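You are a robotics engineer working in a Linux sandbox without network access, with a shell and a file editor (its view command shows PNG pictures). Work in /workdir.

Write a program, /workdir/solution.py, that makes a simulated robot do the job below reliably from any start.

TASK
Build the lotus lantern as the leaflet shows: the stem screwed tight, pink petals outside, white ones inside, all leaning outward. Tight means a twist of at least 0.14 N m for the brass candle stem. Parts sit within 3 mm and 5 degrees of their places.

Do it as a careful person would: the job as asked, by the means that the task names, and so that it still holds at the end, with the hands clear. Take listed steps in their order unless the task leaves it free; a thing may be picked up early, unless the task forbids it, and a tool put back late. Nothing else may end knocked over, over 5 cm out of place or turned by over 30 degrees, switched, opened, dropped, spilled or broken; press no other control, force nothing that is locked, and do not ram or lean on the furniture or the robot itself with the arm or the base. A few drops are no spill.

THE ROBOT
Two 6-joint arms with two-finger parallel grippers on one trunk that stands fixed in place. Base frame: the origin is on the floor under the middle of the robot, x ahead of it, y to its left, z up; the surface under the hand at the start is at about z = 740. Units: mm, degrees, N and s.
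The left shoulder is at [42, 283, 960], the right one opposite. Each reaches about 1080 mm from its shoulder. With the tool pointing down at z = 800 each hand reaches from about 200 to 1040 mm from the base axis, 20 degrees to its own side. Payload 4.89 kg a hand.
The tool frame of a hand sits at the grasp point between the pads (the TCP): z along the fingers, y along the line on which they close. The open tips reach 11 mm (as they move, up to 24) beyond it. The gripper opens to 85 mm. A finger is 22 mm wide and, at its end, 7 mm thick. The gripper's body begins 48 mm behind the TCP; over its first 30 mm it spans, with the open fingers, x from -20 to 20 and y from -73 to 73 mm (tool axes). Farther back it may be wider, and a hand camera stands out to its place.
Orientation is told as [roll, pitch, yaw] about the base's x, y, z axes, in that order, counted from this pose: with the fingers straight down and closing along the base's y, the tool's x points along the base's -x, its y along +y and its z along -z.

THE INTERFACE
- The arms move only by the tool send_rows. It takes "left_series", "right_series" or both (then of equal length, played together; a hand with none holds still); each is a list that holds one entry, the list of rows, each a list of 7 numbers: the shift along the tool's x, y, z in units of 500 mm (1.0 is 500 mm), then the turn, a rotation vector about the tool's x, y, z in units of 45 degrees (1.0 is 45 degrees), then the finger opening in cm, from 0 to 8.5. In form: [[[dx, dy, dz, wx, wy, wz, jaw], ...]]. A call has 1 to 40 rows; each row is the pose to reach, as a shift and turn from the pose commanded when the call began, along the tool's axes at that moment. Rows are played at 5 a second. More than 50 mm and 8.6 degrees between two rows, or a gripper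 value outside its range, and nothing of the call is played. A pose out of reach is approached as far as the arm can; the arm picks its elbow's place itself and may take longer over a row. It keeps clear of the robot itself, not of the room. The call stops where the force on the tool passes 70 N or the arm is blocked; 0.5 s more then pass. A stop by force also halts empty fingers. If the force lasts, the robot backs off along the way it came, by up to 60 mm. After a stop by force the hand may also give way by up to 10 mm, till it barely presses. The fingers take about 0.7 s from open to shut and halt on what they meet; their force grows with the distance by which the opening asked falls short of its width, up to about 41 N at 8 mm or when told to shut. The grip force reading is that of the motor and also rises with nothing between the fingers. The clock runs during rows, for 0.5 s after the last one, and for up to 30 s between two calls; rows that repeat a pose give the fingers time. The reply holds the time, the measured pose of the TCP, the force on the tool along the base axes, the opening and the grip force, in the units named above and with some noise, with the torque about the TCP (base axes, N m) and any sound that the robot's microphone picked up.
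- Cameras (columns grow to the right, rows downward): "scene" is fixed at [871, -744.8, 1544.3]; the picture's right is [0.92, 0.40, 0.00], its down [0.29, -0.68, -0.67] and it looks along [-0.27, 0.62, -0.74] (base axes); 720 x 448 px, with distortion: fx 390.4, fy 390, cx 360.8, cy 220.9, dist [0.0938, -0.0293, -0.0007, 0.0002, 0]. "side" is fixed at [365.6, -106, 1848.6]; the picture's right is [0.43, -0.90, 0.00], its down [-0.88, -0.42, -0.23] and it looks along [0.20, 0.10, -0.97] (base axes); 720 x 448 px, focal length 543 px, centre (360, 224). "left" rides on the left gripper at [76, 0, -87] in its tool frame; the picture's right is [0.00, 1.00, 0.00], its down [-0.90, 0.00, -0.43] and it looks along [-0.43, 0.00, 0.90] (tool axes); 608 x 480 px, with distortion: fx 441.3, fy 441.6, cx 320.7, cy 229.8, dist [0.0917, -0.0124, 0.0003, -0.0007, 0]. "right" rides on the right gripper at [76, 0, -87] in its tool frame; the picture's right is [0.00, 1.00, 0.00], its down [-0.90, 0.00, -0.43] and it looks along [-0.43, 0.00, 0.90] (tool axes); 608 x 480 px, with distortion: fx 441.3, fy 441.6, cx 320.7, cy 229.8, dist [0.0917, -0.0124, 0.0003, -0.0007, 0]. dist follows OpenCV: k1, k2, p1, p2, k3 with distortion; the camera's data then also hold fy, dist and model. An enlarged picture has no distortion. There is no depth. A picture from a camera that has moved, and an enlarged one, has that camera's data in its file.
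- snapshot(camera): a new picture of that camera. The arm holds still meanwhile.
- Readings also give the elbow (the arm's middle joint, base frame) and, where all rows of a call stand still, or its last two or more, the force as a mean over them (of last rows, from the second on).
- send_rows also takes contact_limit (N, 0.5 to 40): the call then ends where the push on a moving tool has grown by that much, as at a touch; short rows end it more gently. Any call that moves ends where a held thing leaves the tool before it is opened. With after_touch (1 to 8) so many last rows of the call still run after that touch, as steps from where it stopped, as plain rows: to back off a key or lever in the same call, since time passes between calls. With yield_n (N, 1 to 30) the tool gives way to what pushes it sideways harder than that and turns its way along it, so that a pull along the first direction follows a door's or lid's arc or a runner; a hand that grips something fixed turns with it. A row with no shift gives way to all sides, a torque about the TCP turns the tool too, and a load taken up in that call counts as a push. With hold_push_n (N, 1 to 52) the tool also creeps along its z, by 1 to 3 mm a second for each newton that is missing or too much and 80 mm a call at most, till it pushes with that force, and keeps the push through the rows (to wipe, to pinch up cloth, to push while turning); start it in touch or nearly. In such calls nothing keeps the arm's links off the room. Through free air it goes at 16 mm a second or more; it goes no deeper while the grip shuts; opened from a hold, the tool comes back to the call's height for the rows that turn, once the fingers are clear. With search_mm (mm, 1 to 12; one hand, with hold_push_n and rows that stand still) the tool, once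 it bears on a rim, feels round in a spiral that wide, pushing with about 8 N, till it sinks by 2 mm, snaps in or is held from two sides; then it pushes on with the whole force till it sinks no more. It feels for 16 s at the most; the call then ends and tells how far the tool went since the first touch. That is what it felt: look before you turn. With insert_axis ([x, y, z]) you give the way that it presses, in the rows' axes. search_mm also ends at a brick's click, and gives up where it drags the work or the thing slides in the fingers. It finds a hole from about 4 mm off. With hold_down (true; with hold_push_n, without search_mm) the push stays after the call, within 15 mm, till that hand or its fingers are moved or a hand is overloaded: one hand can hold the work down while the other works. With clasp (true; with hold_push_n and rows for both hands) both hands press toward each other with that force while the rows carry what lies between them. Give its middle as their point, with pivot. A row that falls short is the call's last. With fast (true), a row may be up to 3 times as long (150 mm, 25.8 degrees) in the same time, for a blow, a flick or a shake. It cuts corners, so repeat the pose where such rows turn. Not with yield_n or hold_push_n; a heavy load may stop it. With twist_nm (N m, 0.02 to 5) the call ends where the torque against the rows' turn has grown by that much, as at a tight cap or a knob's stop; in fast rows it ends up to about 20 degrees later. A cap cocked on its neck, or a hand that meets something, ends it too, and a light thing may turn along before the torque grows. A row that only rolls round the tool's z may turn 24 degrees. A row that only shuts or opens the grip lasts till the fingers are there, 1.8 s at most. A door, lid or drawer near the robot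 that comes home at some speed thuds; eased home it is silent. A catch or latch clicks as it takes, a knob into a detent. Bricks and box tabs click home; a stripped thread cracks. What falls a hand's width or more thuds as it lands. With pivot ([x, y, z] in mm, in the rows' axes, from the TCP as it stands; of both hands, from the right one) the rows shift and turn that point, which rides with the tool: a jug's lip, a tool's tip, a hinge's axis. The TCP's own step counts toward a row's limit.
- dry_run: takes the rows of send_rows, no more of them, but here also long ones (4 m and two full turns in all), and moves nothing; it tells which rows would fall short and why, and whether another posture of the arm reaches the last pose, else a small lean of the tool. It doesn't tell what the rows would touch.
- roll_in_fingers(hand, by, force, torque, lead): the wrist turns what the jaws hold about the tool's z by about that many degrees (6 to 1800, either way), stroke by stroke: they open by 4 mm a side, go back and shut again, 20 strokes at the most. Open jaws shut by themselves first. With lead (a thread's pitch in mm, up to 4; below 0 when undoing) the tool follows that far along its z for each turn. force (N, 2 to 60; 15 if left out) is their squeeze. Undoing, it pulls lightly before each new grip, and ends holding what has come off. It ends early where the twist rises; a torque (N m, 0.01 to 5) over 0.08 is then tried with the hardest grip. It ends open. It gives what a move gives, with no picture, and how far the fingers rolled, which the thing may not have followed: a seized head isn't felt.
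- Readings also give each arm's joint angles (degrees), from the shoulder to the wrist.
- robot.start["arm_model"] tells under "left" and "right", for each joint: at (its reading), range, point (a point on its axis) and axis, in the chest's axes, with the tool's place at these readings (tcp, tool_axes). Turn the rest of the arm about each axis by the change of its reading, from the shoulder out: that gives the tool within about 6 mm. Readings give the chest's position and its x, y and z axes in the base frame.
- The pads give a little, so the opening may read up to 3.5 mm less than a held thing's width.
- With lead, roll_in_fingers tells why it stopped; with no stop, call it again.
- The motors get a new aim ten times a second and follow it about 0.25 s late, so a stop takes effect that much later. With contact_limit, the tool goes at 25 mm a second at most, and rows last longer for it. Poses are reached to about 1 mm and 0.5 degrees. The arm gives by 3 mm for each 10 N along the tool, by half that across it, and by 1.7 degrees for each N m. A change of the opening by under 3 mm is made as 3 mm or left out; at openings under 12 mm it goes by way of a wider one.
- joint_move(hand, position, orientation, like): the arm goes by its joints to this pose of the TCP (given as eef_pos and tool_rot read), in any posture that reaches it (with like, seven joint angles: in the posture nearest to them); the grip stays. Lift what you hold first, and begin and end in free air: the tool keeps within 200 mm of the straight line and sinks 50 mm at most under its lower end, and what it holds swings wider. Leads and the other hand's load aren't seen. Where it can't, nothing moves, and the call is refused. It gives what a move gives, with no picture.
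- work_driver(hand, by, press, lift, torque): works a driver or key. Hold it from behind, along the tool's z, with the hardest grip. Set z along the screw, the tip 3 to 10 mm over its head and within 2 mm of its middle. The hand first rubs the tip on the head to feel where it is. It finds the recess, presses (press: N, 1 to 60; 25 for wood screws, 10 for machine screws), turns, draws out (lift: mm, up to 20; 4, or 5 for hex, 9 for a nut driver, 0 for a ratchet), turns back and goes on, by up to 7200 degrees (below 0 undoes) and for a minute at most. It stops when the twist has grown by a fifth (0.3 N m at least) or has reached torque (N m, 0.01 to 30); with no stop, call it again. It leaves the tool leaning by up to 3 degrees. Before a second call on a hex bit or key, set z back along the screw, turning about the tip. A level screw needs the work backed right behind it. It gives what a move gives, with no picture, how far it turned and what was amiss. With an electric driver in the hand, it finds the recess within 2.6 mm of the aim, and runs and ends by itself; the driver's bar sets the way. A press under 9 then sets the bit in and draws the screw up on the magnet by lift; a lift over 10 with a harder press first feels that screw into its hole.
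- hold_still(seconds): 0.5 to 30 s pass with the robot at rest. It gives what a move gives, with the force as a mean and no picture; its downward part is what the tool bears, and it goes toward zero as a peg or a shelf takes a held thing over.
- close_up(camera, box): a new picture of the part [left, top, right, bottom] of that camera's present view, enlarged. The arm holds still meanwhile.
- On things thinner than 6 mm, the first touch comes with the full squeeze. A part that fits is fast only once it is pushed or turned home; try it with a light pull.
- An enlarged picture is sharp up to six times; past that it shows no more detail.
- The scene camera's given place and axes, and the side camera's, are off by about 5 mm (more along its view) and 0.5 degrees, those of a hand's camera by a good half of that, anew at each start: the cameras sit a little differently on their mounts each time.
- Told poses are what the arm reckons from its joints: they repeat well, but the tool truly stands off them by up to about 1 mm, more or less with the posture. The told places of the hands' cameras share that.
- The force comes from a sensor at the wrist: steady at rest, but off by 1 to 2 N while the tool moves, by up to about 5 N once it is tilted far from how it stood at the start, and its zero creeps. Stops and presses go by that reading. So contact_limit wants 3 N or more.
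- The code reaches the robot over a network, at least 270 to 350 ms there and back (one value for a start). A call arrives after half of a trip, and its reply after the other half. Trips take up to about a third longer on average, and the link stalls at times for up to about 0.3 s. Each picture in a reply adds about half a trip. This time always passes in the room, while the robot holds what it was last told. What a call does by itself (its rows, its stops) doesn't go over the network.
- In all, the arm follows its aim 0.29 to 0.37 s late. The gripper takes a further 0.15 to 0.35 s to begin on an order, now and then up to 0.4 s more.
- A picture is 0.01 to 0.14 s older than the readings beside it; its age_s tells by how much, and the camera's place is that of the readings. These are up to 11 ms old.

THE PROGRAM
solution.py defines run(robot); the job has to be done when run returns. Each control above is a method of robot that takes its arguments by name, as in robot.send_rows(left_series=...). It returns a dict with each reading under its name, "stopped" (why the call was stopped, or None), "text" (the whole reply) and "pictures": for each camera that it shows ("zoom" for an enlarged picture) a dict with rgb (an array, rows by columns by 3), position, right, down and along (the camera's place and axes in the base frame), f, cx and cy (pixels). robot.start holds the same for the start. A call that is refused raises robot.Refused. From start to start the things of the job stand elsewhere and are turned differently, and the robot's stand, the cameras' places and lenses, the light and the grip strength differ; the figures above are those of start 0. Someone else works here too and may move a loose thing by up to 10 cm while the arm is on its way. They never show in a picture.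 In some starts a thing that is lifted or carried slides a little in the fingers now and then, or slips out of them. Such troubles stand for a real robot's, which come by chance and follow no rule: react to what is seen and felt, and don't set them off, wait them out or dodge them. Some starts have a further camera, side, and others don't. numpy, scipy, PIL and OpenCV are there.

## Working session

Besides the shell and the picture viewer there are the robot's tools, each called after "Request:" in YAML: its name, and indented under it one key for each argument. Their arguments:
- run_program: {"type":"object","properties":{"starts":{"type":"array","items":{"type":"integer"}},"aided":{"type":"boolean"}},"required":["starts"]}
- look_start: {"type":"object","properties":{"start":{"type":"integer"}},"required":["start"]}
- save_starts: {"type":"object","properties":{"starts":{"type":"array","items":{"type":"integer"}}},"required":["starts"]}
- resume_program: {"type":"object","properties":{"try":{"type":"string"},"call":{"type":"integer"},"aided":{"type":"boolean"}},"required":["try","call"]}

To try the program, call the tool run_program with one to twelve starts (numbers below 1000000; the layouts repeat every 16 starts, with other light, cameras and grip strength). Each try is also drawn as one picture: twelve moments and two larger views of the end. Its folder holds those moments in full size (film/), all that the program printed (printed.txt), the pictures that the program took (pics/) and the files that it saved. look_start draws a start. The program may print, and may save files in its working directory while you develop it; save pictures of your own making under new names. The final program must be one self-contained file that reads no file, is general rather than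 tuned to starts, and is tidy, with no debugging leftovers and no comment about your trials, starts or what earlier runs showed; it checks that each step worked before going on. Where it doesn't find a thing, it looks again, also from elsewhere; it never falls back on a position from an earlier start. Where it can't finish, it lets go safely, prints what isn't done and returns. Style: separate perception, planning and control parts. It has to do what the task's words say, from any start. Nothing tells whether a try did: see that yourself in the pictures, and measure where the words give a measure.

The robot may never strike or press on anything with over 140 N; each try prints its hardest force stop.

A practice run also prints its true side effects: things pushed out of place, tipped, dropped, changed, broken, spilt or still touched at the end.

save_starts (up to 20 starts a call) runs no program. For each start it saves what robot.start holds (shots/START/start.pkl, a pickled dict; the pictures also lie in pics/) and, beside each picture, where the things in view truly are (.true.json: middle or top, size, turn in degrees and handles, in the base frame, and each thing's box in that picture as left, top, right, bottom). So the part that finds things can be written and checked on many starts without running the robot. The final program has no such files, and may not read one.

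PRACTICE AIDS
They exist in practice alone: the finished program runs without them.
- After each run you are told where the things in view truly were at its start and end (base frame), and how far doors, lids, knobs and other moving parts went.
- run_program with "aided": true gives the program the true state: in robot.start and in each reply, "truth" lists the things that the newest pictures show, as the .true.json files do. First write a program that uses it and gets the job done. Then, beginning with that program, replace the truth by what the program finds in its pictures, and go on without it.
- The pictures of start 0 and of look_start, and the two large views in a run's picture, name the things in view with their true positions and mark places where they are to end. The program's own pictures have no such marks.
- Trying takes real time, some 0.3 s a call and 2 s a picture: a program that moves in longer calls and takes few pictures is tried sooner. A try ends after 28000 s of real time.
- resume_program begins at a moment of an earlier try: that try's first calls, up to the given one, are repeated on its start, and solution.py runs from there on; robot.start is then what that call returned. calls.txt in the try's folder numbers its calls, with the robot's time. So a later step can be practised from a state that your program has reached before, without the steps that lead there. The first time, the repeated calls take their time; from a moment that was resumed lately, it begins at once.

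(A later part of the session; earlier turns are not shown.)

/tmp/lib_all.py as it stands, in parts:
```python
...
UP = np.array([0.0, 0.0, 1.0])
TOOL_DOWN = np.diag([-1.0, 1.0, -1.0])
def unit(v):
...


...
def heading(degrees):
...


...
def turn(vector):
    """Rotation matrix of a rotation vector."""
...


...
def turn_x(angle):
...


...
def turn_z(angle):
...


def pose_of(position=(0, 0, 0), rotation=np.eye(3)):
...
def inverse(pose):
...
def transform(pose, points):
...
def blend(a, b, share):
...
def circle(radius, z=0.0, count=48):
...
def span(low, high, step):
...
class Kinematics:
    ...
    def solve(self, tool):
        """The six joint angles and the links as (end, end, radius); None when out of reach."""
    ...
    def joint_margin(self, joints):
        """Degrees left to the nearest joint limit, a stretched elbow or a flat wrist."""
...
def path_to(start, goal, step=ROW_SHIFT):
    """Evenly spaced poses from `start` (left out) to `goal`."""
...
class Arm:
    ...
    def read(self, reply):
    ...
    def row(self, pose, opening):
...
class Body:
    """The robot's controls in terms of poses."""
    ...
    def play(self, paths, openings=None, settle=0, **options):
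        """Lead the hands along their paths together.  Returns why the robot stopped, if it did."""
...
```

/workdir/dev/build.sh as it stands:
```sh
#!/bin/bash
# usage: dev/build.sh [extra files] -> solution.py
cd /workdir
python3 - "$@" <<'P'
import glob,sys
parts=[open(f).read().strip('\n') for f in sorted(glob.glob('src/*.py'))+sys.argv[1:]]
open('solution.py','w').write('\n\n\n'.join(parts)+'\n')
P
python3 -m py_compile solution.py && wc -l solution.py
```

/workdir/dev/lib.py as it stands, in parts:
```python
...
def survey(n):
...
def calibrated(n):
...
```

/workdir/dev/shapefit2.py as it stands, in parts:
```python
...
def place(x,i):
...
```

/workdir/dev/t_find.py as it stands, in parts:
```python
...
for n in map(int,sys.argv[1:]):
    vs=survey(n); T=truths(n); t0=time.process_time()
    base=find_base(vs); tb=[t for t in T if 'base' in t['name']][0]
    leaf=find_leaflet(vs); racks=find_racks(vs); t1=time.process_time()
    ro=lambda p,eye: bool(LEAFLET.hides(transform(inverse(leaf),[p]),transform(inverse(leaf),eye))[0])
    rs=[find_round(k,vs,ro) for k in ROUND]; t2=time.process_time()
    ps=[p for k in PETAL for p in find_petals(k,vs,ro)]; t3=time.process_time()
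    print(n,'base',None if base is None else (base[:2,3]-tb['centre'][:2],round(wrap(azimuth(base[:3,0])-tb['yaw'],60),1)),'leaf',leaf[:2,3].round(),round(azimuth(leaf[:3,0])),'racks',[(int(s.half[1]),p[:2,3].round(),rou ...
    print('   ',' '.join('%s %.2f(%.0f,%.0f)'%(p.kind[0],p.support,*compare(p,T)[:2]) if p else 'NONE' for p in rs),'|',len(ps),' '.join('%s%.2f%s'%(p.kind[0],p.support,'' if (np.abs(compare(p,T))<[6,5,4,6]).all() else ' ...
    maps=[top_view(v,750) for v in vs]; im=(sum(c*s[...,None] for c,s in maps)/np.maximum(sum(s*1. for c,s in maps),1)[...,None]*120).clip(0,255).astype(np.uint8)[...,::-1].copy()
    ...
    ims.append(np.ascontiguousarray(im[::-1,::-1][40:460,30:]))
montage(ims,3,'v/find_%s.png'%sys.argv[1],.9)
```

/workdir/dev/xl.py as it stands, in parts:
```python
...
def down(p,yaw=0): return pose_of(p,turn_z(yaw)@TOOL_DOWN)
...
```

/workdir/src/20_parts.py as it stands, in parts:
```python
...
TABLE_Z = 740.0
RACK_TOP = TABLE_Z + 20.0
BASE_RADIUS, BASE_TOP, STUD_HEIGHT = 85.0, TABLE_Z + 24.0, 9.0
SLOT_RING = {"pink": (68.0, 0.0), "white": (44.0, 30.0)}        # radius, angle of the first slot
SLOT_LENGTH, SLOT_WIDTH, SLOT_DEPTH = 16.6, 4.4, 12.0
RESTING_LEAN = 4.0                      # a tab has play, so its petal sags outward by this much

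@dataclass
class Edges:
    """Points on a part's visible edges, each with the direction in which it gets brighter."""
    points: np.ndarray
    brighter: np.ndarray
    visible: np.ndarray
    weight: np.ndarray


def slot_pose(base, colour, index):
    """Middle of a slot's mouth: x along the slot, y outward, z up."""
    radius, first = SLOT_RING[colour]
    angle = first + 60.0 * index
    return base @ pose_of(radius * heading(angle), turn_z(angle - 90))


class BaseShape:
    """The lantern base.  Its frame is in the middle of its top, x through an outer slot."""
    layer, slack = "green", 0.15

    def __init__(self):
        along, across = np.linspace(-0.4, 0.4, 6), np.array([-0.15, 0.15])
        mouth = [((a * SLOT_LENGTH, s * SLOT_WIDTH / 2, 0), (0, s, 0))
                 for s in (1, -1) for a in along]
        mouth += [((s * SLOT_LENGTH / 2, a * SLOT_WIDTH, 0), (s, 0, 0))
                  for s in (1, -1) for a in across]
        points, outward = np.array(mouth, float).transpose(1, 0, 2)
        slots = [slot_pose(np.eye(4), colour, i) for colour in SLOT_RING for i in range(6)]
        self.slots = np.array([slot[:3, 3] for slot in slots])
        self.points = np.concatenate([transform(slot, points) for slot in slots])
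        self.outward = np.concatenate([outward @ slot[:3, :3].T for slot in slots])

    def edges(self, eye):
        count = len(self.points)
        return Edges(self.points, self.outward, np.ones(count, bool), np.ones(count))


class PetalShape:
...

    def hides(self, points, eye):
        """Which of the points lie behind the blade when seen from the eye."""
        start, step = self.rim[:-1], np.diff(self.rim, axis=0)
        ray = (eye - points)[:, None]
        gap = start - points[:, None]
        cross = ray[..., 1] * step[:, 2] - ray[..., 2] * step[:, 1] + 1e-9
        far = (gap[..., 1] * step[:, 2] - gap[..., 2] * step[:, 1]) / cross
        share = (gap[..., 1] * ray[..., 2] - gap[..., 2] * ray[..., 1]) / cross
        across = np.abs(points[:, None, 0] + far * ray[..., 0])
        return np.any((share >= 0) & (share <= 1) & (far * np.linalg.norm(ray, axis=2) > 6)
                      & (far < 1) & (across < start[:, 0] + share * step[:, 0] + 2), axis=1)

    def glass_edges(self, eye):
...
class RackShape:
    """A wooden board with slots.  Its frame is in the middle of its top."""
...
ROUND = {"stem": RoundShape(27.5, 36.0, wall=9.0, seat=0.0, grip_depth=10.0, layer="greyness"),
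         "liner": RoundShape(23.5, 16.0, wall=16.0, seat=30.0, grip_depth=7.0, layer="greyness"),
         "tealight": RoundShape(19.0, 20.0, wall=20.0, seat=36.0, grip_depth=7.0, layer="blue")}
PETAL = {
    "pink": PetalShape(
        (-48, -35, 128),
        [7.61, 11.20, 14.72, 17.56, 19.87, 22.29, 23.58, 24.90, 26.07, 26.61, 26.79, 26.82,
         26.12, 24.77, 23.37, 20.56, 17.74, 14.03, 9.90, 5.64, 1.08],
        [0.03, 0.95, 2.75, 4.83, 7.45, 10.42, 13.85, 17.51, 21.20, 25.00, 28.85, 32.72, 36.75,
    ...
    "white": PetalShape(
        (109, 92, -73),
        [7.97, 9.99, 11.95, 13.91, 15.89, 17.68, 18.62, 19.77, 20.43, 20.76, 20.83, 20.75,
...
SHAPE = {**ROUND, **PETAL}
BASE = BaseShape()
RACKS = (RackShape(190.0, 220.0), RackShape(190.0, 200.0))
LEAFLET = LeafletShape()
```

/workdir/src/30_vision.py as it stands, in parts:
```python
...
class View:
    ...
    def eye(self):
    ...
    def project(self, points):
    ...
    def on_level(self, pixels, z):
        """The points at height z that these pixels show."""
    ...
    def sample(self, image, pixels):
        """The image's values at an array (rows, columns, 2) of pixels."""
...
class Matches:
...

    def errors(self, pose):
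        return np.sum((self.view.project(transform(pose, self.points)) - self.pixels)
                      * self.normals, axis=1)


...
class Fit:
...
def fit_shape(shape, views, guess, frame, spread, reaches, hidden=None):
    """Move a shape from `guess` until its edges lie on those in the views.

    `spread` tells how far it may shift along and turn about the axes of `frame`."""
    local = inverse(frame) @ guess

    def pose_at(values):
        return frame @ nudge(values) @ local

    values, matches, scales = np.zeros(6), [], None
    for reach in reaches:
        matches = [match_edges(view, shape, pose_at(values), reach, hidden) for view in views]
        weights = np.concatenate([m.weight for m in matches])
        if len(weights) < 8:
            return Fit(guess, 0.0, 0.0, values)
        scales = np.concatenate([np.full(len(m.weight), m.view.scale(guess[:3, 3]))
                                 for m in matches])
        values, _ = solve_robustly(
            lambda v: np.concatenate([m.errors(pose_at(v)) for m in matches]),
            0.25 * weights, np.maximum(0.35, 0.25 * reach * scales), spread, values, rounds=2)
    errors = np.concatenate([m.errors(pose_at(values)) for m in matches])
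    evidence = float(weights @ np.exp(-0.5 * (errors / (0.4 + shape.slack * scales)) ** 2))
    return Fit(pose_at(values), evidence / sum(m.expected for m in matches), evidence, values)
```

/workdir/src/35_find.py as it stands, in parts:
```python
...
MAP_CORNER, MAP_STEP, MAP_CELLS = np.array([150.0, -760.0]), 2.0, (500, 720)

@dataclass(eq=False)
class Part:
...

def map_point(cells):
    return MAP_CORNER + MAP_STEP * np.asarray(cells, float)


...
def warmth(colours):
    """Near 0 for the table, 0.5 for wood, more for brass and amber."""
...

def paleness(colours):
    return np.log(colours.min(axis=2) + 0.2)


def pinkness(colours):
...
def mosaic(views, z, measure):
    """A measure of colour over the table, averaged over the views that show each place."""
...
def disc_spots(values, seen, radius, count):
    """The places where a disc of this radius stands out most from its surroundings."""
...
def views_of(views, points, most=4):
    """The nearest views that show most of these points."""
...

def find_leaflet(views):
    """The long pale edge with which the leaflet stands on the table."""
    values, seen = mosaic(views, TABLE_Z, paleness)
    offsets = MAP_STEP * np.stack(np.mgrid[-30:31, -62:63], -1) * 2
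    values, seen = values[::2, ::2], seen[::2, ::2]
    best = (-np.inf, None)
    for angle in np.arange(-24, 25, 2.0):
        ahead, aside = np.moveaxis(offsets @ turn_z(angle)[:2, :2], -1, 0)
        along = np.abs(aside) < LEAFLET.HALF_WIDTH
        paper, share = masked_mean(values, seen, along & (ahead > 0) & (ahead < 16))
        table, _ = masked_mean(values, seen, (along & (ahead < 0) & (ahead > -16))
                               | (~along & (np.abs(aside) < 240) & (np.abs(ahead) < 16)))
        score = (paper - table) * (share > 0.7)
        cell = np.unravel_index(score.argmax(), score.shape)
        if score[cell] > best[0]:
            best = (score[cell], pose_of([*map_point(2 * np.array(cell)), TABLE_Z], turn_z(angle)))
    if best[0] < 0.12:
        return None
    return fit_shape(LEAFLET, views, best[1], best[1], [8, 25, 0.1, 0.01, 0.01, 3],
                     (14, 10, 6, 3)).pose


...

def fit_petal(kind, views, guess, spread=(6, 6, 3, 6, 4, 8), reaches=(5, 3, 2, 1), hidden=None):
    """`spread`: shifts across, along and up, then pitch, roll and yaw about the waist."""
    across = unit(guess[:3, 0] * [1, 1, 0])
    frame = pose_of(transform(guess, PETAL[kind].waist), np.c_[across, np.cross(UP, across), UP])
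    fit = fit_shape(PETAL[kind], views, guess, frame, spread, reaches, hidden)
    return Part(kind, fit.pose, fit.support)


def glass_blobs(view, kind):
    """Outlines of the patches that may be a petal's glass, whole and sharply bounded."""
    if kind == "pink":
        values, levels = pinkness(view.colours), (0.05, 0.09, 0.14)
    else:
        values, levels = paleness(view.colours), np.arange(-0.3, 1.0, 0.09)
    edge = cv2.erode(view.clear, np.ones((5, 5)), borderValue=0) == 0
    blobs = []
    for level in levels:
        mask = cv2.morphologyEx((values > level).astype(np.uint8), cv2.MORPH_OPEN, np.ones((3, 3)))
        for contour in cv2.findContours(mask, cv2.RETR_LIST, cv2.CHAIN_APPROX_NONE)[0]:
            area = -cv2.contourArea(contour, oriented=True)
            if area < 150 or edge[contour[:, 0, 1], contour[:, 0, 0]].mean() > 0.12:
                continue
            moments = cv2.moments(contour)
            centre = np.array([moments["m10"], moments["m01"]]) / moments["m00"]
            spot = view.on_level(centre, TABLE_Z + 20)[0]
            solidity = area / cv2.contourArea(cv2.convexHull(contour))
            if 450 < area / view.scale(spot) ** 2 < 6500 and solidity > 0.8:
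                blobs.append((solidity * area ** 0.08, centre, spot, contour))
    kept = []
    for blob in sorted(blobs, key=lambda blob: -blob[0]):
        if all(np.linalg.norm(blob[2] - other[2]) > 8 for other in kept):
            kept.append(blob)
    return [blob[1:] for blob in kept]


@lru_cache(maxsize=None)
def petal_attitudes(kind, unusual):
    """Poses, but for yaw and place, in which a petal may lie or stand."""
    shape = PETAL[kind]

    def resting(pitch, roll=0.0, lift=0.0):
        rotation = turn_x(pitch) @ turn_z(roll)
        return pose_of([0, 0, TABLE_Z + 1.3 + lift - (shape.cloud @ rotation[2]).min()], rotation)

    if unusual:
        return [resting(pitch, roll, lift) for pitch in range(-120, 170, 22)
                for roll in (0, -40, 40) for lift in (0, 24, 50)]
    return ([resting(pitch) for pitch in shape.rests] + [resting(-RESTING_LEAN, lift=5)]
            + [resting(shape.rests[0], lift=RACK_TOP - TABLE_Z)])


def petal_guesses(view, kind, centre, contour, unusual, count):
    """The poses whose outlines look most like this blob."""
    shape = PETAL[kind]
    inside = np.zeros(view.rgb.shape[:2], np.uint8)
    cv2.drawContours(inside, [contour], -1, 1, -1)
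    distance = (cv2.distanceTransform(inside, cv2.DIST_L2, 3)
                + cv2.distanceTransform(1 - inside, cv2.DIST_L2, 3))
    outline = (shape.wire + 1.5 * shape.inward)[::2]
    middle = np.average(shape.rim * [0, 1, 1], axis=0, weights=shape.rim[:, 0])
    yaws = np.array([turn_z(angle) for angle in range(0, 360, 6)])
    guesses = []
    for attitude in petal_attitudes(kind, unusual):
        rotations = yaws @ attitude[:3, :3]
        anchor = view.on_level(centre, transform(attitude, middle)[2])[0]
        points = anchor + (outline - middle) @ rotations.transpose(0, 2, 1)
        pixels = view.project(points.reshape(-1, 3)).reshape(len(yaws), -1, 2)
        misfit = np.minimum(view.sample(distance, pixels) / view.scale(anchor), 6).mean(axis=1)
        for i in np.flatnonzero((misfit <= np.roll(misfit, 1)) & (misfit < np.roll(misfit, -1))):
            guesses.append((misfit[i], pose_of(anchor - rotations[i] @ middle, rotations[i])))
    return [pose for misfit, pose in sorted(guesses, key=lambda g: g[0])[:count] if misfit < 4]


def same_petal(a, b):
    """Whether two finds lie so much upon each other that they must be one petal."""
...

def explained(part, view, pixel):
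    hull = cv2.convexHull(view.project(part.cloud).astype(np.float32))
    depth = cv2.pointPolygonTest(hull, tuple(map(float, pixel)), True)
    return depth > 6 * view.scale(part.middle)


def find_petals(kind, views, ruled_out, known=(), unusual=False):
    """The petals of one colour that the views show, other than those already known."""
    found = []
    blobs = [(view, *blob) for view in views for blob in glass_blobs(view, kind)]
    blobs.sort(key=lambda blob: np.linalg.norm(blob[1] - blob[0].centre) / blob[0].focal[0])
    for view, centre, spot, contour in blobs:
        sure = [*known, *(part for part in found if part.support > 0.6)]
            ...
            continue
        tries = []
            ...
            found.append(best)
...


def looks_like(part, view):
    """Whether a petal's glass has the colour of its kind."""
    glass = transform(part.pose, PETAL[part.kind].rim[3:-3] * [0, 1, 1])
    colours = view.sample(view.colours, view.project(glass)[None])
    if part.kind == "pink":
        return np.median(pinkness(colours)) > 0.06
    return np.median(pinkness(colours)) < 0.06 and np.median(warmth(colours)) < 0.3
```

```bash
cd /workdir; python3 - <<'E'
f=open('src/35_find.py').read()
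a=f.index('def find_leaflet('); b=f.index('def fit_petal(')
new='''def best_placing(values, template, angles):
    """Where and how turned a template of weights, given by (ahead, aside), best meets a map."""
    step = 2 * MAP_STEP
    offsets = step * np.stack(np.mgrid[-42:43, -62:63], -1)
    values = np.ascontiguousarray(values[::2, ::2], np.float32)
    placings = []
    for angle in angles:
        weights = template(*np.moveaxis(offsets @ turn_z(angle)[:2, :2], -1, 0))
        score = cv2.filter2D(values, -1, np.float32(weights), borderType=cv2.BORDER_CONSTANT)
        cell = np.unravel_index(score.argmax(), score.shape)
        placings.append((score[cell] * step ** 2, map_point(2 * np.array(cell)), angle))
    return max(placings, key=lambda placing: placing[0])


def find_leaflet(views, base):
    """The long pale edge with which the leaflet stands on the table, behind the base."""
    def edge(ahead, aside):
        along = np.abs(aside) < LEAFLET.HALF_WIDTH
        paper = along & (ahead > 0) & (ahead < 16)
        table = ((along & (ahead < 0) & (ahead > -16))
                 | (~along & (np.abs(aside) < 245) & (np.abs(ahead) < 16)))
        return paper / paper.sum() - table / table.sum()

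    def paper(colours):
        return np.clip(colours.min(axis=2) - 1, 0, 0.6)

    values, _ = mosaic(views, TABLE_Z, paper)
    values[:int((base[0, 3] - MAP_CORNER[0]) / MAP_STEP)] = 0
    _, spot, angle = best_placing(values, edge, span(-24, 24, 2))
    guess = pose_of([*spot, TABLE_Z], turn_z(angle))
    fit = fit_shape(LEAFLET, views, guess, guess, [8, 25, 0.1, 0.01, 0.01, 3], (14, 10, 6, 3))
    return fit.pose if fit.support > 0.25 else None


def woodenness(colours):
    """1 for a board, 0 for a petal that may lie on one, -1 for anything else."""
    red, green, blue = cv2.split(colours)
    wood = (red > 0.8) & (blue < 0.72 * red) & (blue > 0.33 * red) & (green < 0.93 * red)
    petal = (pinkness(colours) > 0.06) | (colours.min(axis=2) > 1.4)
    return np.where(petal, 0.0, np.where(wood, 1.0, -1.0))


def find_racks(views):
    """The wooden boards, as (shape, pose)."""
    values, _ = mosaic(views, RACK_TOP, woodenness)
    racks = []
    for _ in RACKS:
        placings = [(*best_placing(values, shape.covers, np.arange(-90, 90, 5)), shape)
                    for shape in RACKS]
        score, spot, angle, shape = max(placings, key=lambda placing: placing[0])
        if score < 15000:
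            break
        guess = pose_of([*spot, RACK_TOP], turn_z(angle))
        cell = (spot - MAP_CORNER) / MAP_STEP
        cv2.circle(values, (int(cell[1]), int(cell[0])), int(130 / MAP_STEP), -1.0, -1)
        fit = fit_shape(shape, views, guess, guess, [6, 6, 0.1, 0.01, 0.01, 3], (8, 5, 2.5))
        racks.append((shape, fit.pose))
    return racks


def fit_round(kind, views, guess, spread=(6, 6, 1, 0.01, 0.01), reaches=(5, 3, 2, 1.5),
              hidden=None):
    fit = fit_shape(ROUND[kind], views, guess, guess, [*spread, 0.01], reaches, hidden)
    return Part(kind, fit.pose, fit.support)


def find_round(kind, views, ruled_out):
    """The stem, liner or tealight where it stands on the table, on a board or on the base."""
    shape, found = ROUND[kind], []
    measure = {"stem": brassiness, "liner": warmth, "tealight": paleness}[kind]
    for floor in (TABLE_Z, RACK_TOP, BASE_TOP):
        top = floor + shape.height
        for spot in disc_spots(*mosaic(views, top, measure), shape.radius, 14):
            guess = pose_of([*spot, top])
            near = views_of(views, transform(guess, shape.cloud))
            if near and not ruled_out(guess[:3, 3], near[0].eye):
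                part = fit_round(kind, near, guess)
                found += [part] if any(looks_like(part, view) for view in near) else []
        best = max(found, key=lambda part: part.support, default=None)
        if best and best.support > 0.58:
            return best
    return None


'''
f=f[:a]+new+f[b:]
a=f.index('def looks_like(')
f=f[:a]+'''def looks_like(part, view):
    """Whether the middle of a part has the colour of its kind."""
    if part.kind in PETAL:
        spots = PETAL[part.kind].rim[3:-3] * [0, 1, 1]
    else:
        spots = circle(ROUND[part.kind].radius / 2, count=12)
    colours = view.sample(view.colours, view.project(transform(part.pose, spots))[None])
    pink, warm, brassy = (np.median(measure(colours)) for measure in (pinkness, warmth, brassiness))
    return {"pink": pink > 0.06, "white": pink < 0.06 and warm < 0.3, "stem": brassy > 0.5,
            "liner": warm > 0.45, "tealight": pink < 0.06 and warm < 0.3}[part.kind]
'''
f=f.replace('''def paleness(colours):''','''def brassiness(colours):
    """Brass is warm, or white with glare."""
    return np.maximum(warmth(colours), np.clip(2 * (colours[..., 1] - 1.3), 0, 0.8))


def paleness(colours):''')
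f=f.replace('''    return ([resting(pitch) for pitch in shape.rests] + [resting(-RESTING_LEAN, lift=5)]
            + [resting(shape.rests[0], lift=RACK_TOP - TABLE_Z)])''','''    return [resting(pitch) for pitch in shape.rests] + [resting(-RESTING_LEAN, lift=5)]''')
open('src/35_find.py','w').write(f)
p=open('src/20_parts.py').read()
p=p.replace('''    def edges(self, eye):
        near_side = np.sum(self.outward * (eye - self.points), axis=1) > 0
''','''    def covers(self, x, y):
        return (np.abs(x) < self.half[0]) & (np.abs(y) < self.half[1])

    def edges(self, eye):
        near_side = np.sum(self.outward * (eye - self.points), axis=1) > 0
''').replace('(-48, -35, 128)','(-48, -35)').replace('(109, 92, -73)','(109, 92)').replace('wall=16.0, seat=30.0','wall=13.5, seat=30.0')
open('src/20_parts.py','w').write(p)
t=open('dev/t_find.py').read()
t=t.replace("vs=survey(n);","vs=calibrated(n)[0];").replace("find_leaflet(vs)","find_leaflet(vs,base)").replace("v/find_%s.png'%sys.argv[1],.9","v/find_%s.png'%sys.argv[1],.9")
open('dev/t_find.py','w').write(t)
E
export OMP_NUM_THREADS=1; (python3 dev/t_find.py 0 1 2 3 4 5 6 7 > /tmp/a.txt 2>&1 & python3 dev/t_find.py 8 9 10 11 12 13 14 15 > /tmp/b.txt 2>&1; wait); cat /tmp/a.txt /tmp/b.txt
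```

```text
0 base (array([-1.34, -1.31]), -0.9) leaf [ 827. -137.] 2 racks [(110, array([612., 218.]), 0), (100, array([ 613., -341.]), 0)] t 1.7 1.2 4.8
    s 0.67(2,0) l 0.80(1,-1) t 0.91(1,0) | 12 p0.66 p0.66 p0.63 p0.59 p0.57 p0.54 w0.73!(3,8,2,-6) w0.62 w0.58 w0.55 w0.52 w0.51
1 base (array([-0.62, -0.41]), 0.5) leaf [ 828. -101.] 0 racks [(100, array([ 612., -290.]), 0), (110, array([612., 268.]), 0)] t 1.7 0.9 5.3
    s 0.84(1,1) l 0.73(1,-0) t 0.96(0,-0) | 12 p0.66 p0.62 p0.59 p0.58 p0.55 p0.53 w0.67 w0.62 w0.58 w0.54 w0.51!(1,6,-1,-7) w0.48!(1,3,-1,-6)
2 base (array([-0.48, -0.14]), 1.8) leaf [927.  36.] 3 racks [(100, array([ 662., -290.]), 0), (110, array([649., 284.]), -1)] t 1.2 0.9 4.5
    s 0.76(1,-0) l 0.76(1,-1) t 0.85(0,0) | 12 p0.61 p0.60 p0.57 p0.56 p0.51 p0.50 w0.65 w0.65 w0.57 w0.55 w0.54 w0.54
3 base (array([ 0.25, -0.4 ]), -0.1) leaf [845.  54.] -5 racks [(100, array([ 719., -365.]), 4), (110, array([612., 220.]), 0)] t 1.5 1.1 4.8
    s 0.80(2,-1) l 0.72(1,-1) t 0.98(1,-1) | 12 p0.66 p0.66 p0.59 p0.57 p0.57 p0.54 w0.80 w0.75 w0.66 w0.62 w0.55 w0.53
4 base (array([-0.3 , -0.74]), 0.0) leaf [ 739. -150.] 4 racks [(100, array([ 511., -390.]), 0), (110, array([511., 172.]), 0)] t 1.3 1.3 2.5
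    s 0.88(0,-0) l 0.75(1,-0) t 0.97(1,-1) | 12 p0.71 p0.64 p0.62 p0.61 p0.61 p0.57 w0.74 w0.64!(2,11,1,-8) w0.60 w0.60!(1,9,2,-15) w0.55 w0.54!(2,5,1,-2)
5 base (array([ 0.76, -0.71]), -0.5) leaf [736.  26.] -10 racks [(110, array([512., 168.]), 0), (100, array([ 511., -390.]), 0)] t 1.6 0.8 3.1
    s 0.84(1,1) l 0.78(1,-1) t 0.93(0,0) | 12 p0.71 p0.61!(7,12,-2,-5) p0.61 p0.61 p0.58 p0.53 w0.81 w0.68!(1,12,-0,-8) w0.68 w0.63 w0.61 w0.57!(1,10,2,-15)
6 base (array([ 0.37, -0.56]), 0.3) leaf [730. -50.] 5 racks [(110, array([513., 218.]), 0), (100, array([ 513., -340.]), 0)] t 1.5 1.1 3.1
    s 0.66(3,-0) l 0.85(1,-0) t 0.93(1,-1) | 13 p0.68 p0.65 p0.65 p0.61 p0.57 p0.55 w0.63 w0.62!(3,12,1,-0) w0.53!(3,11,-0,-5) w0.52!(0,12,-1,-7) w0.51 w0.47!(5,6,3,-12) w0.43!(433,46,-81,-109)
7 base (array([-1.01, -0.  ]), -0.2) leaf [730.  73.] 6 racks [(110, array([511., 321.]), 0), (100, array([ 511., -241.]), 0)] t 1.5 0.8 3.0
    s 0.78(1,-1) l 0.78(1,-0) t 0.99(1,0) | 11 p0.73 p0.70 p0.62 p0.60 p0.58 p0.53 w0.68 w0.68!(6,10,1,-0) w0.67!(3,11,-1,-8) w0.61!(1,12,-1,-9) w0.52
8 base (array([-0.66, -0.87]), 0.2) leaf [912. -45.] 6 racks [(100, array([ 662., -291.]), 0), (110, array([662., 269.]), 0)] t 1.9 1.2 4.6
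    s 0.80(1,-1) l 0.73(1,-1) t 0.94(1,-0) | 12 p0.67 p0.66 p0.64 p0.57 p0.55 p0.43!(5,11,3,-7) w0.68 w0.60 w0.54 w0.52 w0.51 w0.51
9 base (array([-0.53, -0.29]), 0.2) leaf [900.  15.] -1 racks [(100, array([ 662., -389.]), 0), (110, array([656., 156.]), -3)] t 1.3 1.2 4.0
    s 0.84(0,-1) l 0.74(1,-1) t 0.86(0,-1) | 13 p0.64 p0.61 p0.58 p0.56 p0.55 p0.47 w0.75 w0.66 w0.62 w0.55 w0.54!(2,4,-1,7) w0.54 w0.44!(673,46,-12,-108)
10 base (array([ 0.97, -0.4 ]), 0.0) leaf [ 873. -131.] 3 racks [(100, array([ 612., -341.]), 0), (110, array([657., 232.]), 17)] t 1.3 1.0 5.0
    s 0.73(0,-0) l 0.72(1,-0) t 0.65(1,-1) | 12 p0.63 p0.58 p0.52 p0.50 p0.45 p0.42 w0.63!(2,4,-5,-23) w0.62!(4,10,1,0) w0.54 w0.51 w0.48 w0.47
11 base (array([1.62, 1.28]), 0.3) leaf [806.  15.] 2 racks [(100, array([ 562., -290.]), 0), (110, array([648., 277.]), -6)] t 1.5 1.0 4.0
    s 0.71(2,-2) l 0.77(2,0) t 0.81(3,-0) | 12 p0.68 p0.64 p0.54 p0.52 p0.51 p0.48 w0.66 w0.60!(2,6,1,-6) w0.58!(2,5,2,-7) w0.58 w0.57!(3,5,1,7) w0.45!(1,8,-0,-1)
12 base (array([-0.75, -0.73]), 0.1) leaf [811.  29.] 5 racks [(100, array([ 562., -340.]), 0), (110, array([561., 221.]), 0)] t 1.4 1.2 4.6
    s 0.86(1,0) l 0.81(1,-1) t 0.96(0,-1) | 12 p0.67 p0.64 p0.64 p0.63 p0.59 p0.49 w0.72 w0.67 w0.59!(1,11,1,-12) w0.58 w0.52 w0.46!(0,4,1,-6)
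13 base (array([-0.1 , -0.22]), 0.0) leaf [702. -51.] -2 racks [(110, array([461., 268.]), 0), (100, array([ 463., -291.]), 0)] t 1.6 0.8 3.1
    s 0.77(2,-0) l 0.71(1,-0) t 0.95(1,0) | 12 p0.65 p0.65 p0.60 p0.58 p0.56 p0.52 w0.76 w0.71!(4,10,-2,-10) w0.60 w0.56 w0.55 w0.53!(2,1,1,6)
14 base (array([-0.88,  0.56]), 0.2) leaf [770.  45.] 5 racks [(110, array([561., 268.]), 0), (100, array([ 562., -290.]), 0)] t 1.4 1.2 4.7
    s 0.78(1,-1) l 0.74(1,-1) t 0.97(2,0) | 12 p0.67 p0.63 p0.62 p0.62 p0.59 p0.53 w0.63 w0.62 w0.61!(2,14,-1,-5) w0.55!(2,8,2,-9) w0.52 w0.46
15 base (array([-0.22, -1.12]), -0.1) leaf [ 967. -230.] -2 racks [(110, array([728., 164.]), -3), (100, array([ 712., -390.]), 0)] t 1.4 1.2 3.4
    s 0.77(1,-2) l 0.80(1,-1) t 0.92(1,-1) | 13 p0.70 p0.65 p0.62 p0.62 p0.60 p0.59 w0.71 w0.65 w0.65!(4,10,1,1) w0.61!(2,2,-1,-8) w0.60 w0.56!(1,2,-4,7) w0.50!(571,46,121,-106)
```

```bash
cd /workdir; cat > src/25_scene.py <<'E'
# ======================================================================================
# Models: the scene
# ======================================================================================

@dataclass(eq=False)
class Part:
    """A petal, the stem, the liner or the tealight, and how well the pictures bore it out."""
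    kind: str
    pose: np.ndarray
    support: float = 1.0

    @cached_property
    def cloud(self):
        return transform(self.pose, SHAPE[self.kind].cloud)

    @property
    def middle(self):
        return transform(self.pose, PETAL[self.kind].waist if self.kind in PETAL else [0, 0, 0])

    def hides(self, points, eye):
        to_part = inverse(self.pose)
        return SHAPE[self.kind].hides(transform(to_part, points), transform(to_part, eye))


@dataclass
class Scene:
    """What stands on the table.  A place in the lantern is (kind, number of the slot or 0)."""
    base: np.ndarray
    leaflet: np.ndarray = None
    racks: list = field(default_factory=list)
    loose: list = field(default_factory=list)
    filled: list = field(default_factory=list)

    def seat(self, place, lean=RESTING_LEAN):
        """The pose that a part has in its place."""
        kind, index = place
        if kind in ROUND:
            return pose_of([*self.base[:2, 3], ROUND[kind].top_when_built])
        return slot_pose(self.base, kind, index) @ pose_of([0, 0, -SLOT_DEPTH], turn_x(-lean))

    @property
    def built(self):
        return [Part(place[0], self.seat(place)) for place in self.filled]

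    def free_places(self, kind):
        places = [(kind, index) for index in range(6 if kind in PETAL else 1)]
        return [place for place in places if place not in self.filled]

    def floor(self, points):
        """The height of the table, the board or the base under each point."""
        points = np.atleast_2d(points)
        height = np.full(len(points), TABLE_Z)
        for shape, pose in self.racks:
            height[shape.covers(*transform(inverse(pose), points).T[:2])] = RACK_TOP
        height[np.linalg.norm(points[:, :2] - self.base[:2, 3], axis=1) < BASE_RADIUS] = BASE_TOP
        return height

    def off_limits(self, point, eye):
        """Whether what seems to lie at this point is print on the leaflet, or beyond our reach."""
        if np.any(np.abs(point[:2] - WORK_MIDDLE) > WORK_HALF_SIZE):
            return True
        if self.leaflet is None:
            return False
        to_leaflet = inverse(self.leaflet)
        return bool(LEAFLET.hides(transform(to_leaflet, [point]), transform(to_leaflet, eye))[0])

    def screen(self, *others):
        """A test for points that the built parts, or these others, hide from an eye."""
        parts = self.built + list(others)

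        def hidden(points, eye):
            return np.any([part.hides(points, eye) for part in parts]
                          + [np.zeros(len(points), bool)], axis=0)
        return hidden
E
python3 - <<'E'
p=open('src/20_parts.py').read()
p=p.replace('''RACK_TOP = TABLE_Z + 20.0
''','''WORK_MIDDLE, WORK_HALF_SIZE = np.array([620.0, -50.0]), np.array([420.0, 640.0])
RACK_TOP = TABLE_Z + 18.0
''')
p=p.replace('''    def edges(self, eye):
        points, outward = circle(self.radius), circle(1.0)
''','''    def hides(self, points, eye):
        """Which of the points, all lower than its top, lie behind it when seen from the eye."""
        hidden = np.zeros(len(points), bool)
        for z in (0.0, -self.wall / 2, -self.wall):
            share = (z - points[:, 2]) / (eye[2] - points[:, 2])
            crossing = points[:, :2] + share[:, None] * (eye - points)[:, :2]
            hidden |= (share > 0.02) & (np.linalg.norm(crossing, axis=1) < self.radius + 1.5)
        return hidden

    def edges(self, eye):
        points, outward = circle(self.radius), circle(1.0)
''')
open('src/20_parts.py','w').write(p)
f=open('src/35_find.py').read()
a=f.index('@dataclass(eq=False)'); b=f.index('def map_point(')
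f=f[:a]+f[b:]
f=f.replace('def find_round(kind, views, ruled_out):','def find_round(kind, views, scene):').replace('not ruled_out(guess[:3, 3], near[0].eye)','not scene.off_limits(guess[:3, 3], near[0].eye)')
a=f.index('def fit_petal('); b=f.index('def glass_blobs(')
f=f[:a]+'''def fit_petal(kind, views, guess, spread, reaches=(5, 3, 2, 1), pivot=None, hidden=None):
    """`spread`: shifts across, along and up, then pitch, roll and yaw about the pivot."""
    across = unit(guess[:3, 0] * [1, 1, 0])
    frame = pose_of(transform(guess, PETAL[kind].waist if pivot is None else pivot),
                    np.c_[across, np.cross(UP, across), UP])
    fit = fit_shape(PETAL[kind], views, guess, frame, spread, reaches, hidden)
    return Part(kind, fit.pose, fit.support)


'''+f[b:]
a=f.index('@lru_cache'); b=f.index('def petal_guesses(')
f=f[:a]+'''@dataclass
class Attitude:
    """A way in which a petal may lie or stand, and how far a fit may stray from it."""
    name: str
    pose: np.ndarray
    spread: tuple


@lru_cache(maxsize=None)
def petal_attitudes(kind, unusual):
    """The usual ones: flat on the table, propped on a board, standing in one.  Or any other."""
    shape = PETAL[kind]

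    def resting(pitch, roll=0.0, lift=0.0):
        rotation = turn_x(pitch) @ turn_z(roll)
        return pose_of([0, 0, TABLE_Z + 1.3 + lift - (shape.cloud @ rotation[2]).min()], rotation)

    if unusual:
        return [Attitude("any", resting(pitch, roll, lift), (8, 8, 6, 12, 20, 10))
                for pitch in range(-170, 190, 20) for roll in (0, -40, 40) for lift in (0, 22, 50)]
    flat, propped = shape.rests
    return [Attitude("flat", resting(flat), (6, 6, 0.2, 0.3, 0.3, 8)),
            Attitude("propped", resting(propped), (6, 6, 0.2, 1.5, 1.5, 8)),
            Attitude("standing", resting(-RESTING_LEAN, lift=5), (6, 6, 0.2, 1, 0.5, 8))]


def likelihood(part, attitude, scene):
    """The petal's support, less where it would hang in the air or be sunk into something."""
    floor = scene.floor(part.cloud)
    gaps = part.cloud[:, 2] - floor
    if attitude.name == "standing":
        return part.support * (floor[0] > TABLE_Z)
    hanging = attitude.name == "propped" and floor.max() == TABLE_Z
    return part.support * (0.85 if hanging else 1) * (0.8 if np.mean(gaps < -6) > 0.06 else 1)


'''+f[b:]
f=f.replace('''        rotations = yaws @ attitude[:3, :3]
        anchor = view.on_level(centre, transform(attitude, middle)[2])[0]''','''        rotations = yaws @ attitude.pose[:3, :3]
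        anchor = view.on_level(centre, transform(attitude.pose, middle)[2])[0]''')
f=f.replace('''            guesses.append((misfit[i], pose_of(anchor - rotations[i] @ middle, rotations[i])))
    return [pose for misfit, pose in sorted(guesses, key=lambda g: g[0])[:count] if misfit < 4]''','''            guesses.append((misfit[i], attitude,
                            pose_of(anchor - rotations[i] @ middle, rotations[i])))
    return [guess[1:] for guess in sorted(guesses, key=lambda g: g[0])[:count] if guess[0] < 4]''')
a=f.index('def find_petals('); b=f.index('def looks_like(')
f=f[:a]+'''def find_petals(kind, views, scene, unusual=False):
    """The petals of one colour that the views show, other than those already in the scene."""
    known, found = scene.built + scene.loose, []
    blobs = [(view, *blob) for view in views for blob in glass_blobs(view, kind)]
    blobs.sort(key=lambda blob: np.linalg.norm(blob[1] - blob[0].centre) / blob[0].focal[0])
    for view, centre, spot, contour in blobs:
        sure = known + [part for part in found if part.support > 0.55]
        if scene.off_limits(spot, view.eye) or any(explains(part, view, centre) for part in sure):
            continue
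        tries = []
        for attitude, guess in petal_guesses(view, kind, centre, contour, unusual,
                                             10 if unusual else 6):
            near = views_of(views, transform(guess, PETAL[kind].cloud[::4]), 3) or [view]
            part = fit_petal(kind, near, guess, attitude.spread,
                             pivot=None if unusual else np.zeros(3))
            tries.append(Part(kind, part.pose, likelihood(part, attitude, scene)))
        best = max(tries, key=lambda part: part.support, default=None)
        if best and best.support > 0.33 and looks_like(best, view):
            found.append(best)
    kept = []
    for part in sorted(found, key=lambda part: -part.support):
        if not any(same_petal(part, other) for other in known + kept):
            kept.append(part)
    return kept


'''+f[b:]
f=f.replace('def explained(part, view, pixel):','def explains(part, view, pixel):')
open('src/35_find.py','w').write(f)
t=open('dev/t_find.py').read()
t=t.replace("ro=lambda p,eye: bool(LEAFLET.hides(transform(inverse(leaf),[p]),transform(inverse(leaf),eye))[0])","ro=Scene(base,leaf,racks)")
t=t.replace("    print(n,'base'","    if 0:print(n,'base'").replace("print('   ',","print(n,")
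open('dev/t_find.py','w').write(t)
E
export OMP_NUM_THREADS=1; (python3 dev/t_find.py 0 1 2 3 4 5 6 7 > /tmp/a.txt 2>&1 & python3 dev/t_find.py 8 9 10 11 12 13 14 15 > /tmp/b.txt 2>&1; wait); cat /tmp/a.txt /tmp/b.txt | cut -d'|' -f2
cat > /tmp/t1.py <<'E'
exec(open('/workdir/dev/lib.py').read())
for n in range(0,16,2):
    vs=calibrated(n)[0]
    print([ (round(f.pose[2,3],1),round(f.support,2)) for s,p in find_racks(vs) for f in [fit_shape(s,vs,p,p,[6,6,6,.01,.01,3],(4,2.5,2))]],end=' ')
E
python3 /tmp/t1.py
```

```text
 12 p0.66 p0.63 p0.62 p0.57 p0.57 p0.43 w0.48 w0.48 w0.46 w0.46 w0.43 w0.42
 12 p0.62 p0.58 p0.58 p0.56 p0.56 p0.52 w0.48 w0.48 w0.44 w0.43 w0.42 w0.42
 12 p0.60 p0.57 p0.56 p0.55 p0.53 p0.50 w0.52 w0.52 w0.47 w0.44 w0.42 w0.40
 12 p0.66 p0.63 p0.59 p0.57 p0.52 p0.51 w0.80 w0.55 w0.50 w0.50 w0.49 w0.44
 12 p0.69 p0.64 p0.61 p0.60 p0.58 p0.52 w0.51 w0.46 w0.46 w0.45!(0,6,3,-18) w0.45 w0.44
 12 p0.68 p0.61 p0.58 p0.57 p0.47 p0.34!(3,-1,-5,-2) w0.80 w0.52 w0.50 w0.49!(2,6,5,-18) w0.47 w0.44!(0,6,3,-17)
 11 p0.65 p0.64 p0.64 p0.58 p0.58 p0.54 w0.49 w0.44 w0.43 w0.40 w0.38
 12 p0.70 p0.66 p0.62 p0.60 p0.57 p0.53 w0.50 w0.49!(2,5,4,-13) w0.47 w0.41 w0.37 w0.35
 12 p0.66 p0.65 p0.61 p0.56 p0.53 p0.46 w0.53 w0.49 w0.46 w0.46 w0.42 w0.36!(1,3,1,-11)
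 12 p0.61 p0.58 p0.55 p0.53 p0.52 p0.45 w0.58!(3,4,8,-16) w0.58 w0.51 w0.49 w0.47 w0.46
 12 p0.62 p0.57 p0.50 p0.49 p0.45 p0.41 w0.50 w0.48 w0.47!(2,5,-6,-17) w0.43 w0.40 w0.39
 12 p0.67 p0.63 p0.55 p0.50 p0.48 p0.44 w0.62 w0.46 w0.45 w0.40!(1,4,3,-16) w0.38 w0.38
 12 p0.66 p0.64 p0.62 p0.61 p0.59 p0.47 w0.59 w0.58 w0.50 w0.47 w0.44 w0.41
 12 p0.65 p0.59 p0.57 p0.55 p0.55 p0.50 w0.74 w0.46 w0.46 w0.44 w0.42 w0.41
 12 p0.63 p0.63 p0.60 p0.59 p0.56 p0.52 w0.51 w0.45 w0.45 w0.44 w0.42 w0.37
 12 p0.64 p0.64 p0.59 p0.58 p0.57 p0.55 w0.56 w0.54 w0.51 w0.51 w0.50 w0.50
[(np.float64(761.2), 0.68), (np.float64(758.8), 0.85)] [(np.float64(760.6), 0.84), (np.float64(764.5), 0.71)] [(np.float64(760.4), 0.85), (np.float64(762.7), 0.66)] [(np.float64(761.2), 0.65), (np.float64(760.6), 0.83)] [(np.float64(759.5), 0.89), (np.float64(765.7), 0.72)] [(np.float64(758.8), 0.79), (np.float64(767.9), 0.64)] [(np.float64(759.4), 0.81), (np.float64(765.7), 0.69)] [(np.float64(763.8), 0.66), (np.float64(760.5), 0.87)] 
```

```bash
cd /workdir; python3 - <<'E'
p=open('src/20_parts.py').read()
p=p.replace('RACK_TOP = TABLE_Z + 18.0','RACK_TOP = TABLE_Z + 20.0').replace('RackShape(190.0, 220.0)','RackShape(190.0, 224.0)')
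open('src/20_parts.py','w').write(p)
v=open('src/30_vision.py').read()
v=v.replace('''    def errors(self, pose):
        return np.sum((self.view.project(transform(pose, self.points)) - self.pixels)
                      * self.normals, axis=1)
''','''    def errors(self, pose, bleed=0.0):
        """In pixels.  `bleed` is how far blur makes the bright side of the main edges grow."""
        return np.sum((self.view.project(transform(pose, self.points)) - self.pixels)
                      * self.normals, axis=1) - bleed * (self.weight == 1)
''')
v=v.replace("np.zeros(6), [], None","np.zeros(7), [], None").replace("m.errors(pose_at(v)) for m","m.errors(pose_at(v), v[6]) for m").replace("m.errors(pose_at(values)) for m","m.errors(pose_at(values), values[6]) for m")
v=v.replace("0.25 * reach * scales), spread, values, rounds=2)","0.25 * reach * scales), [*spread, 0.3], values,\n            rounds=2)")
open('src/30_vision.py','w').write(v)
E
export OMP_NUM_THREADS=1; (python3 dev/t_find.py 0 1 2 3 4 5 6 7 > /tmp/a.txt 2>&1 & python3 dev/t_find.py 8 9 10 11 12 13 14 15 > /tmp/b.txt 2>&1; wait); cat /tmp/a.txt /tmp/b.txt;  python3 /tmp/t1.py | sed 's/np.float64//g'
```

```text
0 s 0.68(2,-0) l 0.86(1,-1) t 0.95(1,-0) | 12 p0.66 p0.65 p0.63 p0.59 p0.58 p0.54 w0.70 w0.63 w0.62 w0.61 w0.60 w0.54
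1 s 0.85(2,0) l 0.87(1,-1) t 0.96(0,-0) | 12 p0.63 p0.58 p0.58 p0.57 p0.57 p0.52 w0.67 w0.67 w0.66 w0.64 w0.61 w0.59
2 s 0.78(1,-1) l 0.89(2,-0) t 0.93(0,0) | 12 p0.60 p0.58 p0.58 p0.56 p0.54 p0.50 w0.66 w0.64 w0.64 w0.62 w0.57 w0.47
3 s 0.67(1,-1) l 0.84(1,-1) t 0.98(1,-0) | 12 p0.66 p0.64 p0.60 p0.60 p0.60 p0.56 w0.81 w0.68 w0.64 w0.60 w0.60 w0.58
4 s 0.89(1,-0) l 0.93(0,-0) t 0.97(1,-1) | 12 p0.69 p0.65 p0.61 p0.60 p0.58 p0.54 w0.65 w0.65 w0.64 w0.62 w0.62 w0.51
5 s 0.84(1,1) l 0.85(0,-1) t 0.98(0,0) | 12 p0.68 p0.61 p0.58 p0.58 p0.53 p0.41!(2,7,-6,-13) w0.80 w0.66 w0.65 w0.63 w0.61 w0.60
6 s 0.72(3,-0) l 0.88(1,-0) t 0.95(1,-1) | 12 p0.66 p0.65 p0.65 p0.61 p0.58 p0.54 w0.63 w0.62 w0.60 w0.59 w0.59 w0.44
7 s 0.80(1,-1) l 0.90(1,0) t 0.99(1,-0) | 12 p0.72 p0.66 p0.62 p0.60 p0.60 p0.55 w0.66 w0.64 w0.63 w0.61 w0.61 w0.42
8 s 0.84(1,0) l 0.90(1,-0) t 0.95(1,-0) | 12 p0.66 p0.65 p0.61 p0.56 p0.53 p0.47 w0.65 w0.64 w0.63 w0.62 w0.61 w0.52
9 s 0.88(1,0) l 0.81(0,-1) t 0.87(0,-1) | 12 p0.62 p0.58 p0.57 p0.53 p0.52 p0.48 w0.68 w0.66 w0.65 w0.64 w0.63 w0.62
10 s 0.77(1,-1) l 0.88(1,0) t 0.69(1,-1) | 12 p0.63 p0.58 p0.51 p0.48 p0.46 p0.41 w0.64 w0.59 w0.53 w0.52 w0.51 w0.50
11 s 0.73(2,-2) l 0.83(2,1) t 0.82(3,-0) | 12 p0.67 p0.63 p0.56 p0.51 p0.49 p0.46 w0.69 w0.63 w0.59 w0.58 w0.58 w0.55
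12 s 0.85(1,0) l 0.91(1,-1) t 0.96(0,-0) | 12 p0.66 p0.64 p0.62 p0.62 p0.59 p0.52 w0.68 w0.66 w0.66 w0.64 w0.63 w0.62
13 s 0.86(1,-0) l 0.94(1,-0) t 0.99(1,0) | 12 p0.65 p0.64 p0.62 p0.62 p0.59 p0.52 w0.75 w0.67 w0.65 w0.63 w0.58 w0.56
14 s 0.85(1,-1) l 0.93(1,-0) t 0.97(2,0) | 12 p0.63 p0.63 p0.63 p0.62 p0.61 p0.59 w0.65 w0.64 w0.63 w0.63 w0.62 w0.57
15 s 0.86(1,-2) l 0.91(1,0) t 0.96(1,-1) | 12 p0.64 p0.64 p0.62 p0.61 p0.60 p0.57 w0.71 w0.66 w0.65 w0.64 w0.64 w0.64
[((758.1), 0.72), ((756.5), 0.93)] [((758.7), 0.87), ((758.2), 0.74)] [((760.4), 0.86), ((760.7), 0.72)] [((760.7), 0.67), ((761.0), 0.84)] [((757.5), 0.91), ((757.4), 0.81)] [((756.4), 0.85), ((761.8), 0.62)] [((756.7), 0.89), ((761.0), 0.74)] [((761.6), 0.73), ((757.6), 0.95)] 
```

```bash
cd /workdir; cat > dev/x8.py <<'E'
def run(robot):
    b=Body(robot); rng=np.random.default_rng(int(abs(robot.start['right_eef_pos'][0])*10)); out=[]
    b.play({'left':path_to(b.arms['left'].aim,down([450,520,1000])),'right':path_to(b.arms['right'].aim,down([560,-280,900]))})
    a=b.arms['right']; j0=a.kinematics.solve(a.aim)[0]
    while len(out)<330:
        p=np.array([rng.uniform(240,480),rng.uniform(-600,120),rng.uniform(750,1000)])
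        R=turn(rng.uniform(0,50)*heading(rng.uniform(0,360)))@TOOL_DOWN@turn_z(rng.uniform(-160,160))
        g=pose_of(p,R); s=a.kinematics.solve(g)
        if s is None or a.kinematics.joint_margin(s[0])<3: continue
        path=[blend(a.aim,g,t) for t in (.25,.5,.75,1)]
        js=[a.kinematics.solve(q) for q in path]
        if any(j is None for j in js) or np.abs(np.diff([j0[5]]+[j[0][5] for j in js])).max()>100: continue
        r=robot.dry_run(right_series=[[a.row(q,60) for q in path]])
        out.append((g,{k:v for k,v in r.items() if k!='pictures'}))
    pickle.dump((out,{k:v for k,v in robot.start.items() if k!='pictures'}),open('dry.pkl','wb'))
E
dev/build.sh dev/xl.py dev/x8.py
```

```text
1329 solution.py
```

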